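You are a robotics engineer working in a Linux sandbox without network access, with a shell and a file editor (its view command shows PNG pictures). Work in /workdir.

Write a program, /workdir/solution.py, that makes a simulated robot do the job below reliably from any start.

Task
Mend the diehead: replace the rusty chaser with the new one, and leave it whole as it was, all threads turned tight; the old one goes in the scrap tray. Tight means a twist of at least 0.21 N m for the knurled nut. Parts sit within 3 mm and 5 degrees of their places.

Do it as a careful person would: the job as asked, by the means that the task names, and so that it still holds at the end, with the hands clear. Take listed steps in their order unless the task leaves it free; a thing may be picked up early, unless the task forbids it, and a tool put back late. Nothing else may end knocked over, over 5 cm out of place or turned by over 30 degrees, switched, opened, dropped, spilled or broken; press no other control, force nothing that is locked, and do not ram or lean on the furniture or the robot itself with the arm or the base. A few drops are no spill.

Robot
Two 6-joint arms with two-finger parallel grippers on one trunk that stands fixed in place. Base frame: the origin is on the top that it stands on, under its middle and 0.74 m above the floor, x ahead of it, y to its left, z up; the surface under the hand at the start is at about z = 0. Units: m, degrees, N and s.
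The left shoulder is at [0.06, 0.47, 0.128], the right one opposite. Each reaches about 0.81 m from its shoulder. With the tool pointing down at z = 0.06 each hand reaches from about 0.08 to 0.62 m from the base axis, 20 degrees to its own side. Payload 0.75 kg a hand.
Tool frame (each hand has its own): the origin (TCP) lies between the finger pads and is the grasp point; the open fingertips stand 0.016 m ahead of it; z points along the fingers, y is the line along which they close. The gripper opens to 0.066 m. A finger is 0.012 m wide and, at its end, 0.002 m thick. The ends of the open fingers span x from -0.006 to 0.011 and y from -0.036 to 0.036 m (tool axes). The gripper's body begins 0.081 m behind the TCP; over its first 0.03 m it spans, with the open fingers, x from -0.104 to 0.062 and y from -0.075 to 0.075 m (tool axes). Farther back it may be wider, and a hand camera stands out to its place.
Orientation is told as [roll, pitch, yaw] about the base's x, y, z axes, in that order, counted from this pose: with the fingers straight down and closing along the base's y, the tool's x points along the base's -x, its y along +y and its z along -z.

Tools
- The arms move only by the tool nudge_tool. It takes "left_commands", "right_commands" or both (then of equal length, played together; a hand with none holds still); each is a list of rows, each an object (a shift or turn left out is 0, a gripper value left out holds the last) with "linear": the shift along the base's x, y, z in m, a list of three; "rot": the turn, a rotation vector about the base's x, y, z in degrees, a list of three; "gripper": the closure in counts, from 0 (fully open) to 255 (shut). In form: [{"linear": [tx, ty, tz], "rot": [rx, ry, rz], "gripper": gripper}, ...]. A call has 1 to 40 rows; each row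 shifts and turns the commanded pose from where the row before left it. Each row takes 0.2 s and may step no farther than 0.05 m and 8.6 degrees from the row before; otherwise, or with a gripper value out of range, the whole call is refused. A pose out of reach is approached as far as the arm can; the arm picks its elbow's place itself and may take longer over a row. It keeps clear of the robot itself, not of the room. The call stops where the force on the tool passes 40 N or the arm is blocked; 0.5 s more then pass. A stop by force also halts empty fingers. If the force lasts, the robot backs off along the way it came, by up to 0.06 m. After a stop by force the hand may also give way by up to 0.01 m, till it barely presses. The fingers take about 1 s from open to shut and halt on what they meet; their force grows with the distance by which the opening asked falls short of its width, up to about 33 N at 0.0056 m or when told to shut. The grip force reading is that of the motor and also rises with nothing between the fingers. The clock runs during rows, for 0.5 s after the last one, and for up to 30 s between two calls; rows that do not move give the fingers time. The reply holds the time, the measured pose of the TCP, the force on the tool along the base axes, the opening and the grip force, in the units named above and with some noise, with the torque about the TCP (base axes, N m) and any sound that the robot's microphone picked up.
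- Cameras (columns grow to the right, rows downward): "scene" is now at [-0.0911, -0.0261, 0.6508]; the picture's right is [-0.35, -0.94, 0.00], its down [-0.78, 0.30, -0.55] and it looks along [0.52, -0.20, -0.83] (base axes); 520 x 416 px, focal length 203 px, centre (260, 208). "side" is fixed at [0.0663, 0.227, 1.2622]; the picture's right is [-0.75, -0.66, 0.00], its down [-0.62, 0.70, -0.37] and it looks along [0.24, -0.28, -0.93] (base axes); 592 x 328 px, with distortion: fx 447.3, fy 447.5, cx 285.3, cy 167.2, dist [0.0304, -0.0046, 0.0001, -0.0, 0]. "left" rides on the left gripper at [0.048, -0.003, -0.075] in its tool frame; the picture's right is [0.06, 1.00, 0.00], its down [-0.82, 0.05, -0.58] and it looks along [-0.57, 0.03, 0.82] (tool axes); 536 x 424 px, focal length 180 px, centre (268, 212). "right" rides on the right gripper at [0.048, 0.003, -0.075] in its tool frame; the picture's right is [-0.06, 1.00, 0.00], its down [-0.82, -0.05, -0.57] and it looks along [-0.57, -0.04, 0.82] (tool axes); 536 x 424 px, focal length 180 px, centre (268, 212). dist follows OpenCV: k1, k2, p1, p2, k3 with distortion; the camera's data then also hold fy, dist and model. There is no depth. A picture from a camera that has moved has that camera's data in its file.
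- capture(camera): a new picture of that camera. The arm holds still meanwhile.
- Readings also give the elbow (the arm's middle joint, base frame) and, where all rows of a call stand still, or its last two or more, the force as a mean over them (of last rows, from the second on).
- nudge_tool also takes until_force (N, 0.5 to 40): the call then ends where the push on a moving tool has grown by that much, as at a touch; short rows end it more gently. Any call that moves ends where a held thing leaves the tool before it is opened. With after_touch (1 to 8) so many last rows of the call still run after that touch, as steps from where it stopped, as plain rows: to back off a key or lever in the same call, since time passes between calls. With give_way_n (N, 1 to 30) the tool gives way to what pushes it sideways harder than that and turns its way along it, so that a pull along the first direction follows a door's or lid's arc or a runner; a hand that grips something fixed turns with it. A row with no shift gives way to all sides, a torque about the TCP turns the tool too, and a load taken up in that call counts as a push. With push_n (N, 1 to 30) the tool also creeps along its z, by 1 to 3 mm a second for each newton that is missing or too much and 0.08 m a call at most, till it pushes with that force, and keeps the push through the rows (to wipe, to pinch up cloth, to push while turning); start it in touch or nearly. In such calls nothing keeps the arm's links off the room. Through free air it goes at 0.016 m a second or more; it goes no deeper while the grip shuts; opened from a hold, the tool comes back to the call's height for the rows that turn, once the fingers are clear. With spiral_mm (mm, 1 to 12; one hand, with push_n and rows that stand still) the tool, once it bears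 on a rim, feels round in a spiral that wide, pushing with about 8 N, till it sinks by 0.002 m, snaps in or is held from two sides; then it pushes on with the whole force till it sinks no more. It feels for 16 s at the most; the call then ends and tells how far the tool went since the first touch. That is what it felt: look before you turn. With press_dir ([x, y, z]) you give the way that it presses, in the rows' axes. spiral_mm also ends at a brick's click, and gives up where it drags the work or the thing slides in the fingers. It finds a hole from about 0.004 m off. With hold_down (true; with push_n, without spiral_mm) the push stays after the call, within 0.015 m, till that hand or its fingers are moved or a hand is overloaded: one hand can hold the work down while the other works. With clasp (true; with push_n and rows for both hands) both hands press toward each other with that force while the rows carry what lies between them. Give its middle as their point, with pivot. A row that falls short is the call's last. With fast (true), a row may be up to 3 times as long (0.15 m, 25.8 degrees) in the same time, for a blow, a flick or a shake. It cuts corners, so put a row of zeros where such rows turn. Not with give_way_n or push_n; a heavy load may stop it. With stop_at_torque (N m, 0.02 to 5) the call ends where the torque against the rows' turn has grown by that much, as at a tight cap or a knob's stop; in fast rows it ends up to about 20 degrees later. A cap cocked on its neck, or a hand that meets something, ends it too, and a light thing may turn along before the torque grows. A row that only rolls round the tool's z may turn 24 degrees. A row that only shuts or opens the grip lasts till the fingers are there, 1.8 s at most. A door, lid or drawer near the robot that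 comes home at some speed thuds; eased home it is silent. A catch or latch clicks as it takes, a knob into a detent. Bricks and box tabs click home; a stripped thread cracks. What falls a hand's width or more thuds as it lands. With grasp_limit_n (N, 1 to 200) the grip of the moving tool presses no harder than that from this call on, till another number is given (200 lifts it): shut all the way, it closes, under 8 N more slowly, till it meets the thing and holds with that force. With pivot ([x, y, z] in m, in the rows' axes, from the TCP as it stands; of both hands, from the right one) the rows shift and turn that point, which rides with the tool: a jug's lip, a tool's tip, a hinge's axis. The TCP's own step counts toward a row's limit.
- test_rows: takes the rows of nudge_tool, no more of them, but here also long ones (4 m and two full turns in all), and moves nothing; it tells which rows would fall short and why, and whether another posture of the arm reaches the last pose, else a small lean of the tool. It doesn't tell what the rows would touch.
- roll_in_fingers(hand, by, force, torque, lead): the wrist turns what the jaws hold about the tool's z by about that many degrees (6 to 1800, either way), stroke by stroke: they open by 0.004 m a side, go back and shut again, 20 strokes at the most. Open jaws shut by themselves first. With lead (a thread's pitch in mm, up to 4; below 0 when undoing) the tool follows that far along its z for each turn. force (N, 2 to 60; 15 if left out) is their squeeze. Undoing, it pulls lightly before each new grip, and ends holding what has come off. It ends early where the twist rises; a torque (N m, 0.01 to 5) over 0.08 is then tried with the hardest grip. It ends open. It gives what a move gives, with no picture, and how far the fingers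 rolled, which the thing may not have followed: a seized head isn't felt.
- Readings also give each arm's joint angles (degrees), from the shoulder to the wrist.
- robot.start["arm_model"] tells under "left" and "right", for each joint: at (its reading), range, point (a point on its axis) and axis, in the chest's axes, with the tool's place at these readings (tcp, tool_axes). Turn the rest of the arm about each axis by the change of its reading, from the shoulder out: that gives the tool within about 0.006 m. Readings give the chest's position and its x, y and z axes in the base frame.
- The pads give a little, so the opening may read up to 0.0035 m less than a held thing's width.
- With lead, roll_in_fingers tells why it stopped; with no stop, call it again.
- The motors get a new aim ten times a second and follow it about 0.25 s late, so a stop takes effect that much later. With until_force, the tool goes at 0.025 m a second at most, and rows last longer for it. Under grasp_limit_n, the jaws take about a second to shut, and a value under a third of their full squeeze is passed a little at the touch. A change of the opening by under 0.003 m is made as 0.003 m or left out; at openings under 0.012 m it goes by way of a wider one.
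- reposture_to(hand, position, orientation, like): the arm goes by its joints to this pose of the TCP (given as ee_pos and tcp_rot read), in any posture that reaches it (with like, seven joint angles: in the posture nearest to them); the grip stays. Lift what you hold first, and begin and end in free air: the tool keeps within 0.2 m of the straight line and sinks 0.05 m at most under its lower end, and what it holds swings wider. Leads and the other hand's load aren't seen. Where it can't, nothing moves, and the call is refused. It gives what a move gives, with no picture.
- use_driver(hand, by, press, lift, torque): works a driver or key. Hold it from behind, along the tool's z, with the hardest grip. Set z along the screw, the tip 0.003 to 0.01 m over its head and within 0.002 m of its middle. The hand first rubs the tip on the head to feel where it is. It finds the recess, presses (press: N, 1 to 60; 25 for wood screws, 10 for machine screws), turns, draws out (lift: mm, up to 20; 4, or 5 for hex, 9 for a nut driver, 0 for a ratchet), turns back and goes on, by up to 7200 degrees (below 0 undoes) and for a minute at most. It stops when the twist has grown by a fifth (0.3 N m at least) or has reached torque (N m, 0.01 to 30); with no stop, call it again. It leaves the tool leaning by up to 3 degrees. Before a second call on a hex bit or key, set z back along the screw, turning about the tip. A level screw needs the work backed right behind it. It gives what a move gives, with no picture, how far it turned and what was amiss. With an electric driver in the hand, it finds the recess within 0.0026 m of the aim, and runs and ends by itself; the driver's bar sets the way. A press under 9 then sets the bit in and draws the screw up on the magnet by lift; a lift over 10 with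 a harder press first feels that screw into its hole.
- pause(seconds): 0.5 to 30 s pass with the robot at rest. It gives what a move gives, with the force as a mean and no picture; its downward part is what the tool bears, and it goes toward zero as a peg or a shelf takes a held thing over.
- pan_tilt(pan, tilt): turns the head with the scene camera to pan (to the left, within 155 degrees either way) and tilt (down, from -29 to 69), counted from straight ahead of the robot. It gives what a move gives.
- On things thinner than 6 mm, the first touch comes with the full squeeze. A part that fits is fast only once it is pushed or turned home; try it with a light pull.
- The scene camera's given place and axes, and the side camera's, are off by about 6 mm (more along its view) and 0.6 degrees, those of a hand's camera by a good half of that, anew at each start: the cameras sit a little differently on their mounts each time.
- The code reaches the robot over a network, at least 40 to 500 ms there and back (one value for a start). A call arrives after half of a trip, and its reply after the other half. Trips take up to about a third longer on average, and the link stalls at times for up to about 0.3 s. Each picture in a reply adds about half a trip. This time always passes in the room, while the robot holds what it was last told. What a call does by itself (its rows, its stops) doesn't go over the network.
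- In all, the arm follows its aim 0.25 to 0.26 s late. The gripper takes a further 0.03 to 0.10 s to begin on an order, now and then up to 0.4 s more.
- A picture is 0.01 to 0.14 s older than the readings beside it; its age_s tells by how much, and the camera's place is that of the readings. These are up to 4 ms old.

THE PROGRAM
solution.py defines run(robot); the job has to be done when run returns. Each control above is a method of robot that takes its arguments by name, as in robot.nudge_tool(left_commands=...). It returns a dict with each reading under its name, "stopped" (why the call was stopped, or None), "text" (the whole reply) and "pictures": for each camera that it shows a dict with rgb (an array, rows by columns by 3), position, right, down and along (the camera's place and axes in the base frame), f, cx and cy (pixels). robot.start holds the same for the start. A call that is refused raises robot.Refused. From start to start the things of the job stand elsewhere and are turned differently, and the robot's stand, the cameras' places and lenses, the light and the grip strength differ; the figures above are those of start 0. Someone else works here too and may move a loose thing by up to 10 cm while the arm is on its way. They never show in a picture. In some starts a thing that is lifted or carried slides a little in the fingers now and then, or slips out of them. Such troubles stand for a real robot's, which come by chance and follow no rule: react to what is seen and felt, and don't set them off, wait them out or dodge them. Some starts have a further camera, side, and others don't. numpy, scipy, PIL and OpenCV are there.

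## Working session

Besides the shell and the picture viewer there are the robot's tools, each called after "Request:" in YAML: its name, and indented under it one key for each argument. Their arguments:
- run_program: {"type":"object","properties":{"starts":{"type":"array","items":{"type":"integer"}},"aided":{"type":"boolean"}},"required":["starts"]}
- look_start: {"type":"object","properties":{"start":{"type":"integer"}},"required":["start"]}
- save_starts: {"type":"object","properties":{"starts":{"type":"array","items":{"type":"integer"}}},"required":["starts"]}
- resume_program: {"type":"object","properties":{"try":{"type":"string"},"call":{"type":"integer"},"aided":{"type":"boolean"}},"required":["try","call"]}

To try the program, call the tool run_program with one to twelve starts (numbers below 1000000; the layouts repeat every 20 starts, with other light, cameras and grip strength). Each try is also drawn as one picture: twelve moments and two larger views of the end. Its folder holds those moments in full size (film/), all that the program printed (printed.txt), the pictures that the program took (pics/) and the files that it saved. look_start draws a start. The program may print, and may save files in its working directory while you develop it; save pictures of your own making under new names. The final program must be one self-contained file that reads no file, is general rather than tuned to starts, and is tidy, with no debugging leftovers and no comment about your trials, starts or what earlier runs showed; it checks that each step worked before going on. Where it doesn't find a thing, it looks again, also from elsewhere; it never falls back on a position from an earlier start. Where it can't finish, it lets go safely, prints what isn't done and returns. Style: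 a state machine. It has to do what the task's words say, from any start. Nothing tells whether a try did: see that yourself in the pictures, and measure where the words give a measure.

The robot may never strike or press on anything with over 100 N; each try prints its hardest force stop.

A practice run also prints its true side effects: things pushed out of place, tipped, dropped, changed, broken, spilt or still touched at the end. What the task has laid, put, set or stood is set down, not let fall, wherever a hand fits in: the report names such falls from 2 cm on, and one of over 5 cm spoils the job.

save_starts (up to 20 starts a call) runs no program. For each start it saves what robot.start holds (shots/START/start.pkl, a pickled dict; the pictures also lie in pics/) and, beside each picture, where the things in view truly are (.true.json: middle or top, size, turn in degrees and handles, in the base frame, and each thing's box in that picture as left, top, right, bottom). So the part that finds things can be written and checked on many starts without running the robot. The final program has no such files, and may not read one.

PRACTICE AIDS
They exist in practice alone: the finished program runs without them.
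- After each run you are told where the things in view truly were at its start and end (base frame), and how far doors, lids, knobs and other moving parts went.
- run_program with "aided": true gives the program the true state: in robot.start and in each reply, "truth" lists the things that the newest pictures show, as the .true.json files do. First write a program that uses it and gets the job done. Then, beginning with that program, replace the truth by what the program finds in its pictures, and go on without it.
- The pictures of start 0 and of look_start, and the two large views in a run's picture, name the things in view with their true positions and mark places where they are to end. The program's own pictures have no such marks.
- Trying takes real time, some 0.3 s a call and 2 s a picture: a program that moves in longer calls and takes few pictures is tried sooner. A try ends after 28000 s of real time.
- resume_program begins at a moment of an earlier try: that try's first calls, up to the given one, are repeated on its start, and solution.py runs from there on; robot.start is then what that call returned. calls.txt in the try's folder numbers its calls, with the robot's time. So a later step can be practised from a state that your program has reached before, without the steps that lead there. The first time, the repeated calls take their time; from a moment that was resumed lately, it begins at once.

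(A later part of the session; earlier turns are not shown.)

```bash
cd /workdir && cat src/c_hand.py
```

```text
def fit(picture, poses, state, cov, spreads, fingers, reach):
    """Iterated Kalman update of a hand's calibration and of the parts' poses from one picture's edges.

    poses gives the tool's and the camera's pose for a state. A part may shift, and turn about its
    top, as far as its spread allows, and its outline may look a fraction of a pixel too wide.
    """
    size, parts = len(state), list(spreads)
    prior = np.diag(np.concatenate([np.ones(size)] + [np.r_[spreads[part] + 1e-6, 0.3] ** -2.0 for part in parts]))
    prior[:size, :size] = np.linalg.inv(cov)
    pivots = {part: upright(0, 0, part.shape.height - 0.005) for part in parts}
    first = {part: part.pose @ pivots[part] for part in parts}
    columns = {part: size + 7 * k for k, part in enumerate(parts)}
    x, information = np.zeros(len(prior)), prior
    for reach in [reach] * (2 if reach > 8 else 1) + [r for r in (16, 10, 6, 4, 2.5) if r < reach] + [2, 2]:
        tool, picture.pose = poses(state + x[:size])
        bumped = [poses(state + x[:size] + 1e-5 * e) for e in np.eye(size)]
        by_tool = np.array([gap(t, tool) for t, _ in bumped]).T / 1e-5
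        by_camera = np.array([gap(c, picture.pose) for _, c in bumped]).T / 1e-5
        picture.covered = fingers.shape.shadow(picture, tool)
        placed = {part: tool @ part.pose if part.hand else part.pose for part in parts}
        blocks = []
        for part, place in [*placed.items(), (fingers, tool)]:
            points, slope, offsets = match(picture, part, place, None if part is fingers else placed, reach)
            jac = np.zeros((len(points), len(x)))
            jac[:, :size] = -np.c_[slope, np.cross(points - picture.pose[:3, 3], slope)] @ by_camera
            if part.hand or part is fingers:
                jac[:, :size] += np.c_[slope, np.cross(points - tool[:3, 3], slope)] @ by_tool
            if part is not fingers:
                axes, arms = tool[:3, :3] if part.hand else np.eye(3), points - (place @ pivots[part])[:3, 3]
                own = np.c_[slope @ axes, np.cross(arms, slope) @ axes, np.ones(len(points))]
                jac[:, columns[part]:columns[part] + 7] = own
                offsets = offsets - x[columns[part] + 6]
            blocks.append((jac, offsets, np.full(len(offsets), 2.0 if part is fingers else 0.8)))
        jac, offsets, noise = (np.concatenate(b) for b in zip(*blocks))
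        step = np.zeros(len(x))
        for scale in (1.0, 0.6, 0.35, 0.25, 0.2):
            cut = max(0.4, reach * scale)
            weight = 1 / (1 + ((offsets - jac @ step) / cut) ** 2) / (noise * max(1.0, cut)) ** 2
            information = jac.T @ (weight[:, None] * jac) + prior
            step = np.linalg.solve(information, jac.T @ (weight * offsets) - prior @ x)
        x += step
        for part, column in columns.items():
            part.pose = nudged(first[part], x[column:column + 6] * (spreads[part] > 0)) @ inverse(pivots[part])
    picture.pose = poses(state + x[:size])[1]
    return state + x[:size], np.linalg.inv(information)[:size, :size]


def match(picture, part, place, occluders, reach):
    """The outline points whose edge is found, how their pixels move with them, and how far off the edge is."""
    eye = picture.pose[:3, 3]
    points, tangents, outward = part.shape.edges(apply(inverse(place), eye))
    points, tangents, outward = apply(place, points), tangents @ place[:3, :3].T, outward @ place[:3, :3].T
    pixels = picture.project(points)
    normals = (picture.project(points + 1e-4 * tangents) - pixels)[:, ::-1] * (1, -1)
    normals *= np.sign(((picture.project(points + 1e-4 * outward) - pixels) * normals).sum(1))[:, None]
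    normals /= np.linalg.norm(normals, axis=1)[:, None] + 1e-12
    shown = picture.within(pixels) if occluders is None else picture.shows(pixels)
    for other, where in (occluders or {}).items():
        shown &= ~other.shape.hides(apply(inverse(where), eye), apply(inverse(where), points + 3e-4 * outward))
    offsets, found = np.zeros(len(points)), shown.copy()
    if shown.any():
        offsets[shown], found[shown] = picture.find_edges(pixels[shown], normals[shown], part.shape.kind, reach)
    part.shown, part.matched = int(shown.sum()), int((found & (np.abs(offsets) < 1.0)).sum())
    slope = np.stack([((picture.project(points + 1e-6 * e) - pixels) * normals).sum(1) / 1e-6
                      for e in np.eye(3)], axis=1)
    return points[found], slope[found], offsets[found]


# ---------------------------------------------------------------- one calibrated hand

class Trouble(Exception):
    """A step didn't work."""


class Link:
    """The robot's controls, its newest readings and the die head's pose in the base frame."""

    def __init__(self, robot):
        self.robot, self.reading, self.origin = robot, robot.start, np.eye(4)

    def call(self, name, **arguments):
        try:
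            self.reading = getattr(self.robot, name)(**arguments)
        except self.robot.Refused as refusal:
            raise Trouble(f"a call was refused: {refusal}") from refusal
        return self.reading

    def capture(self, camera):
        return Picture(self.robot.capture(camera=camera)["pictures"][camera])


class Hand:
    """An arm with its camera, calibrated into the die head's frame from what it sees.

    The filter's state holds the die head's place (3), joint offsets (6), the arm's sag (3),
    the camera's mounting error (6) and a small remainder (6) that fades as the arm moves.
    """

    SPREAD = np.r_[0.012, 0.012, 0.05, 0.02, 0.015, 0.015, 0.04, 0.03, 0.02, 0.03, 0.04, 0.05,
                   [0.004] * 3, [0.006] * 3, [0.0006] * 3, [0.003] * 3]
    DEAD_BAND = np.radians([0.11, 0.7, 0.38, 0.2, 0.18, 0.12])
    WAIST, SHOULDER, ELBOW, FOREARM, WRIST, ROLL = np.eye(6)

    def __init__(self, link, side):
        self.link, self.side = link, side
        self.chain = Chain(link.robot.start, side)
        self.sign = np.sign(self.chain.points[0, 1])
        self.mounts = []
        self.aim = self.last_look = self.q
        self.forget()

    def forget(self):
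        self.state, self.cov = np.zeros(len(self.SPREAD)), np.diag(self.SPREAD ** 2)

    # ---- readings

    def read(self, name):
        return self.link.reading[f"{self.side}_{name}"]

    @property
    def read_pose(self):
        rot = Rotation.from_euler("xyz", self.read("tcp_rot"), degrees=True).as_matrix()
        return frame(rot @ FINGERS_DOWN, self.read("ee_pos"))

    @property
    def q(self):
        return self.chain.refine(self.read_pose, np.radians(self.read("joint angles"))[Chain.JOINTS])

    @property
    def pose(self):
        return self.tool_at(self.q)

    @property
    def roll(self):
        return self.q[5] * self.chain.roll_sense

    @property
    def shoulder(self):
        return apply(inverse(self.link.origin), self.chain.points[0])

    @property
    def twist(self):
        """The torque against a clockwise roll of the tool."""
        return -float(np.dot(self.read("moment"), self.read_pose[:3, 2]))

    def grips(self, width):
        return -0.0045 < self.read("width") - width < 0.0025 and self.read("gripper_force") > 5

    # ---- calibrated kinematics

    def placement(self, state):
        return upright(state[0], state[1], 0, state[2]) @ inverse(self.link.origin)

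    def bend(self, q, state):
        m, jac = self.chain.forward(q)
        lever = -(jac[2] + np.cross(jac[3:].T, -0.1 * m[:3, 2])[:, 2])
        return state[3:9] + lever * np.r_[0, state[9:11], 0, state[11], 0]

    def tool_at(self, q, state=None):
        state = self.state if state is None else state
        return nudged(self.placement(state) @ self.chain.forward(q + self.bend(q, state))[0], state[18:])

    def joints_for(self, goal, near=None):
        """The joint readings at which the tool truly is at goal, or None."""
        bent = self.chain.solve(inverse(self.placement(self.state)) @ nudged(goal, -self.state[18:]), near)
        if bent is None:
            return None
        q = bent - self.bend(bent - self.bend(bent, self.state), self.state)
        return np.r_[q[:5], wrap(q[5])] if near is None else q

    def strain(self, goal):
        """How awkward a tool pose is for the arm: 0 if easy, infinite if it can't be held."""
        q = self.joints_for(goal)
        if q is None or q[2] < 0.36 or q[4] < 0.35 or np.min((self.chain.limits - q[:, None]) * (-1, 1)) < 0.15:
            return np.inf
        body = self.link.origin @ goal @ frame(None, (-0.02, 0, -0.1))
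        pole = body[:3, :3].T @ -np.r_[body[:2, 3], 0]
        if abs(pole[0]) < 0.115 and abs(pole[1]) < 0.105:
            return np.inf
        return float(ramp(-q[2], -1.1, -0.3) + 0.3 * ramp(abs(q[5]), 2.3, 3.0) + 0.5 * ramp(abs(q[3]), 0.3, 1.3))

    def within_reach(self, goal):
        """The tool pose, drawn in towards an easy place and rolled as far as needed to be held."""
        easy = self.shoulder + 0.35 * self.link.origin[:3, :3].T @ (0.8, -0.6 * self.sign, 0)
        for share in np.linspace(0, 1, 26):
            drawn = nudged(goal, np.r_[share * (easy - goal[:3, 3])[:2], 0, 0, 0, 0])
            for roll in (0.0, 0.5):
                if self.strain(drawn @ upright(0, 0, 0, roll)) < np.inf:
                    return drawn @ upright(0, 0, 0, roll)
        raise Trouble(f"the {self.side} hand can't get near {np.round(goal[:3, 3], 3)}")

    def rolled(self, goal, roll):
        """The tool pose, turned about its z till the wrist stands at that roll."""
        return goal @ upright(0, 0, 0, roll - self.reachable(goal)[5] * self.chain.roll_sense)

    def reachable(self, goal):
        q = self.joints_for(goal)
        if q is None:
            raise Trouble(f"the {self.side} hand can't reach {np.round(goal[:3, 3], 3)}")
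        return q

    # ---- seeing

    def capture(self):
        """A picture, posed by the present calibration."""
        picture = self.link.capture(self.side)
        self.mounts.append(inverse(self.read_pose) @ picture.read_pose)
        picture.mount = frame(Rotation.from_matrix([m[:3, :3] for m in self.mounts]).mean().as_matrix(),
                              np.median([m[:3, 3] for m in self.mounts], axis=0))
        picture.q = self.chain.refine(picture.read_pose @ inverse(picture.mount), self.q)
        keep = np.ones(len(self.state))
        keep[18:] = 0.9 * np.exp(-norm(picture.q - self.last_look) / 0.5)
        self.last_look = picture.q
        self.state = self.state * keep
        self.cov = self.cov * np.outer(keep, keep) + np.diag((1 - keep ** 2) * self.SPREAD ** 2)
        tool, picture.pose = self.poses(picture, self.state)
        picture.covered = Fingers(self.read("width")).shadow(picture, tool)
        return picture

    def poses(self, picture, state):
        tool = self.tool_at(picture.q, state)
        return tool, tool @ nudged(picture.mount, state[12:18])

    def align(self, picture, point, seen_at):
        """Correct the calibration roughly, given where a known point seems to be."""
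        def pixel(state):
            picture.pose = self.poses(picture, state)[1]
            return picture.project(point)

        target, first = picture.project(seen_at), pixel(self.state)
        slope = np.array([pixel(self.state + 1e-5 * e) - first for e in np.eye(len(self.state))]).T / 1e-5
        gain = self.cov @ slope.T @ np.linalg.inv(slope @ self.cov @ slope.T + 25 * np.eye(2))
        self.state, self.cov = self.state + gain @ (target - first), self.cov - gain @ slope @ self.cov

    def study(self, picture, spreads, reach):
        """Fit the calibration and the parts' poses, each within its spread, to the picture's edges."""
        fingers = Part("fingers", Fingers(self.read("width")))
        self.state, self.cov = fit(picture, lambda state: self.poses(picture, state), self.state, self.cov,
                                   spreads, fingers, reach)

    # ---- moving

    def send(self, rows, **options):
        return self.link.call("nudge_tool", **{f"{self.side}_commands": rows}, **options)

    def command(self, aim):
        """The commanded pose under which the arm's weight lets the joints sag to the angles aim."""
        reach = norm(self.chain.forward(aim)[0][:2, 3] - self.chain.points[0, :2])
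        roll = aim[5] * self.chain.roll_sense
        sag = [0, -2.3 * reach, -0.75, (0.1 - 0.25 * np.cos(roll)) * self.chain.roll_sense, 0.43 + 0.35 * np.sin(roll), 0]
        return self.chain.forward(aim + np.radians(sag))[0]

    def drive(self, joints, rest=1, opening=None, touching=False, slacken=False, **options):
        """Go through joint angles, leading each joint by its friction's dead band; tell if it was stopped.

        In free air the friction's state is taken anew from where the joints come to rest, and a
        stop is a trouble. In touch with something the command stays ahead of them, and presses.
        """
        start = q = self.q
        lag = np.where(slacken, 0.0, self.aim - q)
        commanded, rows = self.command(self.aim), []
        for goal in joints:
            moves = np.abs(goal - q) > 3e-4
            lag = np.where(moves, np.sign(goal - q) * self.DEAD_BAND, lag)
            q = np.where(moves, goal, q)
            target = self.command(q + lag)
            step = gap(target, commanded)
            for left in range(int(max(norm(step[:3]) / 0.048, norm(step[3:]) / 0.146)) + 1, 0, -1):
                step = gap(target, commanded) / left
                shift, rot = np.round(step[:3], 4), np.round(np.degrees(step[3:]), 1)
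                rows.append({"linear": shift.tolist(), "rot": rot.tolist()})
                commanded = nudged(commanded, np.r_[shift, np.radians(rot)])
        rows += [{"linear": [0.0, 0.0, 0.0]}] * rest
        if opening is not None:
            rows = [{**row, "gripper": counts(opening)} for row in rows]
        stopped = None
        for first in range(0, len(rows), 40):
            stopped = stopped or self.send(rows[first:first + 40], **options)["stopped"]
        now = self.q
        self.aim = now if stopped else q + lag
        if not stopped and not touching:
            slid = (np.abs(now - start) > 0.002) & (np.abs(q - start) > 3e-4)
            self.aim = now + np.clip(np.where(slid, lag, self.aim - now), -self.DEAD_BAND, self.DEAD_BAND)
        if stopped and not touching:
            raise Trouble(f"the {self.side} hand was stopped: {stopped}")
        return bool(stopped)

    def line(self, here, q, goal, step):
        """Joint angles along a straight line of the tool, with the wrist rolling the way that its range allows."""
        joints, end = [q], self.reachable(goal)
        roll = np.clip(end[5], *(self.chain.limits[5] * 0.985)) - q[5]
        way = gap(goal @ upright(0, 0, 0, (q[5] - end[5]) * self.chain.roll_sense), here)
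        count = int(max(norm(way[:3]) / step, norm(way[3:]) / 0.14, abs(roll) / 0.135)) + 1
        for k in range(1, count + 1):
            q = self.joints_for(nudged(here, way * k / count), joints[-1])
            joints.append(joints[-1] + (end - joints[-1]) * (1 - self.ROLL) / (count - k + 1) if q is None else q)
        return [q + self.ROLL * roll * k / count for k, q in enumerate(joints)][1:]

    def move(self, *goals, step=0.03, **options):
        """Go straight from one tool pose to the next."""
        joints = [self.q]
        for here, goal in zip((self.pose, *goals), goals):
            joints += self.line(here, joints[-1], goal, step)
        return self.drive(joints[1:], **options)

    def spin(self, angle, **options):
        """Roll the wrist alone; a positive angle is clockwise as the tool sees it."""
        start, count = np.where(self.ROLL, self.aim, self.q), int(abs(angle) / 0.14) + 1
        return self.drive([start + self.ROLL * self.chain.roll_sense * angle * k / count
                           for k in range(1, count + 1)], touching=True, **options)

    def slopes(self, q, tip):
        """How each joint shifts the point tip of the tool."""
        here = apply(self.tool_at(q), tip)
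        return np.array([apply(self.tool_at(q + 1e-4 * e), tip) - here for e in np.eye(6)]).T / 1e-4

    def sideways(self, q, tip, shift):
        """The turn of waist and wrist that shifts the point tip that far in x and y."""
        pair = np.array([self.WAIST, self.WRIST])
        return np.linalg.solve(self.slopes(q, tip)[:2] @ pair.T, shift) @ pair

    def downward(self, q, tip, depth):
        """The turn of the shoulder that sinks the point tip that far."""
        return -self.SHOULDER * depth / self.slopes(q, tip)[2, 1]

    def dip(self, tip, depth):
        """Sink (or rise) by the shoulder alone, so that the other joints stay where they were set."""
        q, count = self.q, int(abs(depth) / 0.002) + 1
        way = self.downward(q, tip, depth)
        self.drive([q + way * k / count for k in range(1, count + 1)], rest=2, touching=True, slacken=True)

    def wiggle(self, tip, radius):
        """Circle sideways about the present place, keeping up the push."""
        q = self.q
        share = np.linspace(0, 1, 31)[1:, None]
        size = radius * np.minimum(1.0, np.minimum(2.5 * share, 8 * (1 - share)))
        circles = size * np.c_[np.cos(6 * np.pi * share), np.sin(6 * np.pi * share)]
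        self.drive(q + circles @ [self.sideways(q, tip, e) for e in np.eye(2)], touching=True)

    def settle(self, goal, tip=(0.0, 0.0, 0.0), tolerance=0.0008, height=0.0018, lean=0.015):
        """Small corrections till the point tip of the tool rests at its place at goal, or nearly."""
        for tries in range(24):
            slack = 1 + max(0, tries - 10) / 10
            error = apply(goal, tip) - apply(self.pose, tip)
            if abs(error[2]) > slack * height or norm(gap(goal, self.pose)[3:]) > slack * lean or norm(error[:2]) > 0.004:
                self.move(goal)
            elif norm(error[:2]) > slack * tolerance:
                q = self.q
                step = self.sideways(q, tip, error[:2])
                step *= np.abs(step) * np.linalg.norm(self.slopes(q, tip), axis=0) > 0.6 * tolerance
                self.drive([q + 0.7 * step], slacken=step == 0)
            else:
                return
        if norm(apply(goal, tip) - apply(self.pose, tip)) > 0.005:
            raise Trouble(f"the {self.side} hand doesn't get to its place")

    def jaws(self, opening):
        """Take the strain off the joints, so that they stay put, and work the fingers."""
        self.drive([self.q], rest=0, touching=True, slacken=True)
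        self.send([{"gripper": counts(opening)}])


def counts(opening):
    return int(np.clip(round(255 * (1 - opening / 0.066)), 0, 255))
```

```bash
cd /workdir && cat src/d_bench.py
```

```text
# ---------------------------------------------------------------- looks and moves on the bench

class Bench:
    """What is known of the parts, and the looks and moves that the job is made of."""

    def __init__(self, robot):
        self.link = Link(robot)
        self.hands = [Hand(self.link, side) for side in ("left", "right")]
        self.body = Part("die head", BODY, seat=np.eye(4))
        self.cover = Part("cover", COVER, COVER_GRIPS, upright(0, 0, 0.06), 0.014)
        self.guide = Part("pipe guide", GUIDE, GUIDE_GRIPS, upright(0, 0, 0.063), 0.018)
        self.nuts = [Part(f"{side} nut", NUT, NUT_GRIPS, upright(0, y, 0.066), 0.008)
                     for side, y in (("left", 0.045), ("right", -0.045))]
        self.rusty = Part("rusty chaser", RUSTY_CHASER, CHASER_GRIPS, entry=0.016)
        self.new = Part("new chaser", CHASER, CHASER_GRIPS, entry=0.016)
        self.tray = Part("scrap tray", TRAY)
        self.studs = Part("studs and bolts", STUDS, seat=np.eye(4))
        self.chasers = [Part("chaser", CHASER, seat=slot) for slot in SLOTS]
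        self.landmarks = [self.body, self.cover, self.guide, *self.nuts]
        self.movable = [self.cover, self.guide, *self.nuts, self.rusty, self.new]

    def load(self, hand):
        return next((part for part in self.movable if part.hand is hand), None)

    def known(self):
        """The parts that are known to rest somewhere."""
        return [part for part in [self.body, self.studs, *self.chasers, self.tray, *self.movable]
                if part.pose is not None and not part.lost and not part.hand]

    # ---- looking

    def look(self, hand, spreads=(), picture=None, reach=8):
        """Calibrate on the seated parts and measure those with a spread, also a round one that slid in the fingers."""
        picture, held = picture or hand.capture(), self.load(hand)
        spreads = {**{part: FIXED for part in self.landmarks if part.seated}, **dict(spreads)}
        if held and not hand.grips(held.grip.width):
            raise Trouble(f"the {held.name} has left the fingers")
        if held and held.shape.cylinders and not held.lost:
            before = held.pose
            hand.study(picture, {**spreads, held: IN_HAND}, reach)
            slide = gap(held.pose, before)
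            if not held.recognised or (norm(slide[:3]) < 0.0015 and norm(slide[3:]) < 0.03):
                held.pose = before
        else:
            hand.study(picture, spreads, reach, held)
        return picture

    def sight(self, hand, part, radius=0.0):
        """Whether the hand's camera finds a part where it is thought to be, or within radius of there."""
        picture, kept = hand.capture(), (hand.state, hand.cov, part.pose)
        spread, poses = ON_STUD if part.shape is NUT else FIXED, []
        if not part.seated:
            spread = ON_BENCH
            poses = picture.search(part.shape, part.pose[:2, 3], radius, part.pose[2, 3]) if radius else []
        for pose in [part.turned_like(pose) for pose in poses] + [part.pose]:
            part.pose = pose
            self.look(hand, {part: spread}, picture)
            if part.recognised:
                return True
            hand.state, hand.cov, part.pose = kept
        return False

    def expect(self, hand, part, radius=0.0):
        if not self.sight(hand, part, radius):
            part.lost, part.seated = True, False
            raise Trouble(f"the {part.name} isn't where it was")

    def sits(self, hand, part):
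        """Whether a look shows a part in its seat; if it is near that, its pose is the one seen."""
        part.pose = part.seat
        self.look(hand, {part: ON_STUD if part.shape is NUT else IN_SEAT})
        part.seated = part.recognised and part.near_seat
        part.lost = not part.seated
        error = gap(part.pose, part.seat)
        return part.seated and norm(error[:3]) < 0.002 and norm(error[3:]) < 0.05

    def check_seat(self, part):
        """Go and see whether a part is in its seat."""
        hand = self.nearest_hands(part.seat[:3, 3])[0]
        self.overlook(hand, part.seat[:3, 3], 0.15)
        return self.sits(hand, part)

    def overlook(self, hand, point, height, swing=0.0):
        """Bring the hand's camera to a view of a point, turned by swing from the arm's own heading."""
        facing = upright(point[0], point[1], 0, heading(point[:2] - hand.shoulder[:2]) + swing)
        self.travel(hand, hand.within_reach(facing @ pointing_down(-0.03, 0, height)), WIDE_OPEN)

    def views(self, hand, point, height):
        """Pictures of a point from all sides."""
        pictures = []
        for swing in SWINGS:
            self.overlook(hand, point, height, swing)
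            pictures.append(self.look(hand))
        return pictures

    def overview(self):
        """A picture from the head."""
        picture = self.link.capture("scene")
        picture.pose = inverse(self.link.origin) @ picture.pose
        return picture

    def nearest_hands(self, point):
        return sorted(self.hands, key=lambda hand: norm(point[:2] - hand.shoulder[:2]))

    # ---- finding what is lost

    def confirm(self, part):
        """Whether close views from two sides show a loose, upright part in the same place."""
        hand, places = self.nearest_hands(part.middle)[0], []
        for swing in (1.2, -1.2, 0.0):
            self.overlook(hand, part.middle, 0.15, swing)
            if self.sight(hand, part, 0.03):
                if any(norm(part.pose[:2, 3] - place) < 0.003 for place in places):
                    return True
                places.append(part.pose[:2, 3])
        return False

    def examine(self, part):
        """Whether close views show a part, upright or fallen, about where it is thought to be."""
        point = part.middle
        pictures = self.views(self.nearest_hands(point)[0], point, point[2] + 0.125)
        for pose in Survey(part.shape, pictures, self.known()).find(point, 0.025):
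            part.pose = pose
            if part.shape.boxes and pose[2, 2] < 0:
                part.pose = pose @ frame(turn((np.pi, 0, 0)), (0, 0, part.shape.height))
            if part.near_seat:
                part.pose, part.seated = upright(*part.seat[:2, 3], part.pose[2, 3], yaw_of(part.seat)), True
            elif part.stands:
                part.pose = upright(*part.middle[:2], 0, yaw_of(part.pose))
                return self.confirm(part)
            return True
        return False

    def seek(self, part):
        """Find a part: back in its seat if it was over that, else anywhere, looking from more and more places."""
        may_lie = part.pose is not None and part in self.movable
        last = np.eye(4) if part.pose is None else part.pose
        centre = (last @ part.shape.middle)[:3, 3]
        if part.seat is not None and norm(centre[:2] - part.seat[:2, 3]) < 0.015:
            self.check_seat(part)
            if part.seated and part.matched > 0.7 * part.shown:
                return
        part.lost, part.seated, part.oriented, part.pose = True, False, False, last
        ruled_out = [other.middle for other in self.known() if other.shape.kind == part.shape.kind]
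        for least, hand in product((0.7, 0.45), self.nearest_hands(centre)):
            pictures = self.views(hand, centre, 0.19)
            poses = Survey(part.shape, pictures, self.known()).find(centre, 0.2) if may_lie else []
            poses += [pose for picture in pictures for pose in picture.search(part.shape, centre, 0.28, least=least)
                      if picture.sets_off(part.shape, pose)]
            for part.pose in poses:
                point = part.middle
                if all(norm(point - other) > 0.015 for other in ruled_out):
                    if self.examine(part) if may_lie else self.confirm(part):
                        return
                    ruled_out.append(point)
            part.pose = last if may_lie else None
        raise Trouble(f"the {part.name} can't be found")

    def locate(self, part):
        """Find a lost part and stand it up if it has fallen."""
        for _ in range(6):
            part.grip = part.grips[0]
            self.seek(part)
            if part.seated or part.stands:
                part.lost = False
                return
            self.stand_up(part)
        raise Trouble(f"the {part.name} can't be stood up")

    # ---- planning

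    def easiest(self, part, places, leans=(0.0,)):
        """The strain, hand and tool pose (in the part's frame) that hold it most easily at all these places."""
        best = (np.inf, None, None)
        for hand, yaw, lean in product(self.hands, part.grip.yaws, leans):
            tool = part.grip.tool(yaw, lean)
            strain = 3 * abs(lean)
            for place, lift in product(places, (0.04, 0.0)):
                strain += hand.strain(raised(place, lift) @ tool) if strain < best[0] else 0
            if strain < best[0] and all(self.clears(place @ tool, part.grip, part) for place in places):
                best = (strain, hand, tool)
        return best

    def clears(self, tool, grip, part):
        """Whether the open gripper at a tool pose keeps off the bench and off the known parts but one."""
        points = apply(tool, np.vstack([Fingers(grip.opening).bulk(), GRIPPER_BODY]))
        others = [other for other in self.known() if other is not part]
        return min(points[:, 2].min(), apart_from(others, points).min()) > 0.0005

    def crowding(self, tool, picture):
        """The share of the gripper's body that hangs low where the picture doesn't show bare mat."""
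        points = apply(tool, GRIPPER_BODY)
        return float(np.mean((points[:, 2] < 0.085) & (picture.material("mat", points[None])[0] < 0.3)))

    def free_spots(self, part, hands, picture):
        """Points on the mat that have room for a part and that these hands reach, best first."""
        cell = 0.004
        x, y = np.meshgrid(np.arange(-0.06, 0.5, cell), np.arange(-0.42, 0.42, cell))
        grid = apply(inverse(self.link.origin), np.dstack([x, y, 0 * x]))
        free = np.minimum(picture.material("mat", grid), picture.material("mat", grid + 0.02 * UP))
        room = cell * cv2.distanceTransform(np.uint8(cv2.blur(free, (3, 3)) > 0.5), cv2.DIST_L2, 5)

        def distance(point):
            return np.linalg.norm(grid[..., :2] - point[:2], axis=2)

        for other in self.known():
            room = np.minimum(room, distance(other.middle) - other.shape.radius) if other in self.movable else room
        needed = max(part.shape.radius + 0.012, part.grips[0].opening / 2 + 0.018)
        cost = distance(np.zeros(2)) + 0.15 * ramp(-room, -needed - 0.025, -needed) + 0.3 * ramp(-abs(y), -0.16, -0.06)
        cost[(room < needed) | (np.hypot(x, y) < 0.16)] = np.inf
        for hand in hands:
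            span = distance(hand.shoulder)
            cost += np.where((span > 0.2) & (span < 0.56), 0.6 * ramp(span, 0.42, 0.56), np.inf)
        spots = []
        while len(spots) < 20 and cost.min() < np.inf:
            spots.append(grid[np.unravel_index(cost.argmin(), cost.shape)][:2])
            cost[distance(spots[-1]) < 0.025] = np.inf
        return spots

    def spot(self, part, hands):
        """A place on the mat where the held part can be set down, and that these hands reach."""
        rot = part.place[:3, :3] if part.lost else turn(UP * yaw_of(part.place))
        for point in self.free_spots(part, hands, self.overview()):
            places = [part.shape.resting(turn(UP * yaw) @ rot, *point)
                      for yaw in np.radians([0, 45, -45, 90, -90, 135, -135, 180])]
            strains = [part.hand.strain(place @ inverse(part.pose)) + 0.01 * k for k, place in enumerate(places)]
            if min(strains) < np.inf:
                return places[np.argmin(strains)]
        raise Trouble(f"there is no free place for the {part.name}")

    def rescues(self, part, picture):
        """The grips on a fallen part, each with a rotation in which it can then be laid down; most upright first."""
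        ways = []
        for grip in part.grips[1:]:
            for yaw, lean, ahead in product(grip.yaws, np.radians(range(-180, 180, 6)), (0.006, 0.01, 0.014)):
                tool = grip.tool(yaw, lean, ahead)
                goal = part.pose @ tool
                slant, askew = np.pi - tilt_of(goal), abs(goal[2, 1])
                if slant < 0.95 and askew < 0.3 and self.clears(goal, grip, part):
                    cost = slant + 3 * askew + 60 * ahead + 5 * self.crowding(goal, picture)
                    ways += [(cost + 3 * abs(rest) + abs(wrap(lean + rest)) ** 2, grip, tool,
                              turn((0, rest, 0)) @ turn(-yaw * UP))
                             for rest in {*part.shape.rests, *-part.shape.rests} if abs(wrap(lean + rest)) < 1.0]
        return [way[1:] for way in sorted(ways, key=lambda way: way[0])]

    def plan_rescue(self, part):
        """The hand, grip and tool pose to take a fallen part with, and the place to lay it down at."""
        for hand in self.hands:
            self.retire(hand)
        picture = self.overview()
        spots = {hand: self.free_spots(part, [hand], picture)[:10] for hand in self.hands}
        for grip, tool, rot in self.rescues(part, picture):
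            strains = {hand: sum(hand.strain(raised(part.pose, lift) @ tool) for lift in (0, 0.05)) for hand in spots}
            for hand in sorted((hand for hand in spots if strains[hand] < np.inf), key=strains.get):
                for point in spots[hand]:
                    places = [part.shape.resting(turn(UP * yaw) @ rot, *point) for yaw in np.radians(ALL_ROUND)]
                    places = [(hand.strain(place @ tool), place) for place in places
                              if self.crowding(place @ tool, picture) < 0.01 and self.clears(place @ tool, grip, part)]
                    strain, place = min(places, key=lambda way: way[0], default=(np.inf, None))
                    if strain < np.inf:
                        return hand, grip, tool, place
        raise Trouble(f"the fallen {part.name} is out of reach")

    # ---- moving

    def cross(self, hand, goal, opening=None):
        """Go to a tool pose over the top of what stands on the bench."""
        held, way, level = self.load(hand), gap(goal, hand.pose), 0.14
        if held:
            top = max(part.pose[2, 3] + part.shape.height for part in self.known())
            level = top + 0.012 + np.linalg.norm(apply(held.pose, [(0, 0, 0), (0, 0, held.shape.height)]), axis=1).max()
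        if min(tilt_of(goal), tilt_of(hand.pose)) < np.pi - 0.3:
            level = max(level, 0.16)
        if norm(way[:2]) > 0.015 or norm(way[3:]) > 0.3:
            if hand.pose[2, 3] < level - 0.005:
                hand.move(hand.within_reach(raised(hand.pose, level - hand.pose[2, 3])))
            if goal[2, 3] < level - 0.005:
                hand.move(hand.within_reach(raised(goal, level - goal[2, 3])), opening=opening)
        hand.move(goal, step=0.02, opening=opening)

    def retire(self, hand):
        rest = inverse(self.link.origin) @ pointing_down(0.24, 0.36 * hand.sign, 0.24)
        if norm(hand.pose[:3, 3] - rest[:3, 3]) > 0.05:
            self.cross(hand, hand.rolled(rest, 0.0))

    def travel(self, hand, goal, opening=None):
        """Cross to a tool pose, with the other arm out of the way."""
        self.retire(next(other for other in self.hands if other is not hand))
        self.cross(hand, goal, opening)

    def come_down(self, hand, goal):
        hand.settle(raised(goal, 0.025), tolerance=0.002, height=0.004, lean=0.03)
        hand.move(goal, step=0.006)

    def reach_for(self, part, hand, tool):
        """Bring the open fingers round a part."""
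        self.travel(hand, raised(part.pose @ tool, 0.035), part.grip.opening)
        self.expect(hand, part, 0.025)
        self.come_down(hand, part.pose @ tool)

    def shut_on(self, part, hand, tool):
        """Close the fingers on a part, and once more if the arm strays meanwhile."""
        for last in (False, False, True):
            if not part.lost:
                self.expect(hand, part)
            hand.settle(part.pose @ tool, tolerance=0.001)
            hand.jaws(0.0)
            if not hand.grips(part.grip.width):
                part.lost, part.seated = True, False
                raise Trouble(f"the fingers didn't close on the {part.name}")
            if last or norm(gap(hand.pose, part.pose @ tool)[:3]) < 0.003:
                return
            hand.jaws(part.grip.opening)

    def hold(self, part, hand, tool):
        """Note that the hand has the part; the pads have centred it between them."""
        error = gap(inverse(hand.pose) @ part.pose, inverse(tool))
        part.pose, part.hand, part.seated = nudged(inverse(tool), error * (1, 0, 1, 0, 1, 0)), hand, False

    def lift(self, part, height):
        """Raise the held part straight up by that much, though the arm sags under it."""
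        hand, goal = part.hand, raised(part.hand.pose, height)
        for _ in range(3):
            if hand.pose[2, 3] < goal[2, 3] - 0.005:
                hand.move(goal, step=0.004)
        self.look(hand)

    def pick_up(self, part, hand, tool):
        self.shut_on(part, hand, tool)
        self.hold(part, hand, tool)
        self.lift(part, part.entry + 0.012)

    def take(self, part, hand, tool):
        self.reach_for(part, hand, tool)
        self.pick_up(part, hand, tool)

    def let_go(self, part, pose):
        """Open the fingers on a part that now rests at pose, and rise clear of it."""
        hand = part.hand
        hand.jaws(part.grip.opening)
        part.pose, part.hand = pose, None
        hand.move(raised(hand.pose, 0.03), step=0.006)

    def set_down(self, part, place):
        hand = part.hand
        self.travel(hand, raised(place, 0.04) @ inverse(part.pose))
        self.look(hand)
        hand.move(raised(place, 0.008) @ inverse(part.pose), step=0.008)
        hand.settle(raised(place, 0.008) @ inverse(part.pose), tolerance=0.004, height=0.003, lean=0.03)
        hand.move(raised(place, -0.004) @ inverse(part.pose), step=0.002, rest=2, touching=True)
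        self.let_go(part, nudged(place, gap(part.place, place) * (1, 1, 0, 0, 0, 1)))
        if not part.lost:
            self.expect(hand, part, 0.025)

    def park(self, part):
        self.set_down(part, self.spot(part, [part.hand]))

    def stand_up(self, part):
        """Take a fallen part and lay it down on the mat, as near to upright as one move allows."""
        hand, part.grip, tool, place = self.plan_rescue(part)
        self.travel(hand, raised(part.pose @ tool, 0.04), part.grip.opening)
        self.look(hand)
        self.come_down(hand, part.pose @ tool)
        self.pick_up(part, hand, tool)
        self.set_down(part, place)

    def relay(self, part, onward):
        """Move a part to a free place from which the hand onward can take it."""
        _, hand, tool = self.easiest(part, [part.pose], LEANS)
        if hand is None:
            raise Trouble(f"the {part.name} is out of reach")
        self.take(part, hand, tool)
        self.set_down(part, self.spot(part, {hand, onward}))

    def fetch(self, part, goals):
        """Take a part so that it can be brought to one of the goals, by way of the mat if need be; tell which."""
        for _ in range(3):
            ways = [self.easiest(part, [part.pose, goal]) for goal in goals]
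            best = int(np.argmin([way[0] + 0.1 * k for k, way in enumerate(ways)]))
            if ways[best][1]:
                self.take(part, *ways[best][1:])
                return goals[best]
            onward = min((self.easiest(part, [goal]) for goal in goals), key=lambda way: way[0])[1]
            if onward is None:
                break
            self.relay(part, onward)
        raise Trouble(f"the {part.name} can't be brought to its place")

    # ---- fitting parts

    def present(self, part, entry, press):
        """Line the held part's foot up with the pose entry and press it down there."""
        hand = part.hand
        self.travel(hand, raised(entry, 0.014) @ inverse(part.pose))
        for _ in range(2):
            self.look(hand)
            q = hand.reachable(entry @ inverse(part.pose))
            above = hand.tool_at(q + hand.downward(q, part.pose[:3, 3], -0.004))
            hand.move(above, step=0.004)
        hand.settle(above, part.pose[:3, 3], lean=0.012)
        hand.dip(part.pose[:3, 3], part.place[2, 3] - entry[2, 3] + press)

    def insert(self, part, lead=0.0):
        """Put the held part into its seat, entering lead short of it along its x, and let it go."""
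        hand, entry = part.hand, raised(part.seat @ upright(-lead, 0), part.entry)

        def entered():
            return part.place[2, 3] < entry[2, 3] - 0.0025

        for _ in range(2):
            self.present(part, entry, 0.008)
            for radius in (0.0015, 0.003):
                if not entered():
                    hand.wiggle(part.pose[:3, 3], radius)
            if entered():
                break
        else:
            raise Trouble(f"the {part.name} doesn't go into its seat")
        for push in (2 * lead, 3 * lead, 4 * lead):
            against = part.seat @ upright(push, 0) @ inverse(part.pose)
            hand.move(raised(against, part.entry - 0.007), raised(against, -0.005), step=0.002, rest=2, touching=True)
            if part.place[2, 3] < part.seat[2, 3] + 0.0022:
                break
        else:
            raise Trouble(f"the {part.name} doesn't go all the way down")
        self.let_go(part, part.seat)
        if not self.sits(hand, part):
            raise Trouble(f"the {part.name} doesn't sit right")

    def nut_tool(self, nut, hand, roll):
        """The tool's pose in a seated nut's frame at which the wrist stands at roll."""
        return inverse(nut.pose) @ hand.rolled(nut.pose @ nut.grip.tool(0.0), roll)

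    def comes_off(self, nut):
        """Pull lightly at the held nut; tell whether it rises off its stud, else press it back."""
        hand, foot = nut.hand, nut.pose[:3, 3]
        for pull in (0.007, 0.009, 0.011):
            hand.dip(foot, -pull)
            if nut.place[2, 3] > STUD_TOP + 0.002:
                return True
            if hand.read("contact_force")[2] < -12:
                break
        hand.dip(foot, 0.002)
        return False

    def leave_on_stud(self, nut):
        height = min(nut.place[2, 3], STUD_TOP)
        nut.hand.jaws(nut.grip.opening)
        nut.pose, nut.hand, nut.seated = upright(*nut.seat[:2, 3], height), None, True

    def unscrew(self, nut):
        """Turn a nut off its stud, stroke by stroke, and lift it."""
        hand = self.easiest(nut, [nut.pose])[1]
        if hand is None:
            raise Trouble(f"the {nut.name} is out of reach")
        tool = self.nut_tool(nut, hand, STROKE / 2)
        self.reach_for(nut, hand, tool)
        for _ in range(14):
            self.shut_on(nut, hand, tool)
            nearly_off = nut.pose[2, 3] > STUD_TOP - 0.002
            self.hold(nut, hand, tool)
            hand.spin(-STROKE)
            if (nearly_off or nut.place[2, 3] > STUD_TOP) and self.comes_off(nut):
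                self.lift(nut, 0.012)
                return
            self.leave_on_stud(nut)
            hand.spin(STROKE / 2 - hand.roll)
        raise Trouble(f"the {nut.name} doesn't come off")

    def start_thread(self, nut):
        """Set the held nut on its stud and turn it till a light pull doesn't lift it."""
        hand = nut.hand
        for _ in range(3):
            tool = hand.rolled(raised(nut.seat, nut.entry) @ inverse(nut.pose), -STROKE / 2)
            self.present(nut, upright(*nut.seat[:2, 3], STUD_TOP, yaw_of(tool @ nut.pose)), 0.004)
            hand.spin(STROKE, stop_at_torque=0.15)
            if not self.comes_off(nut):
                self.leave_on_stud(nut)
                return hand
        raise Trouble(f"the {nut.name} doesn't catch its thread")

    def screw_down(self, nut, hand):
        """Turn a started nut down, stroke by stroke, and tighten it."""
        for _ in range(14):
            hand.spin(-STROKE / 2 - hand.roll)
            self.shut_on(nut, hand, self.nut_tool(nut, hand, -STROKE / 2))
            snug = hand.spin(STROKE, rest=3, stop_at_torque=0.15)
            for _ in range(60):
                if snug and hand.twist < TIGHT and hand.roll < STROKE / 2:
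                    hand.spin(0.06, rest=3)
            tight = snug and hand.twist >= TIGHT
            hand.jaws(nut.grip.opening)
            if tight:
                hand.move(raised(hand.pose, 0.03), step=0.006)
                return
        raise Trouble(f"the {nut.name} doesn't get tight")
```

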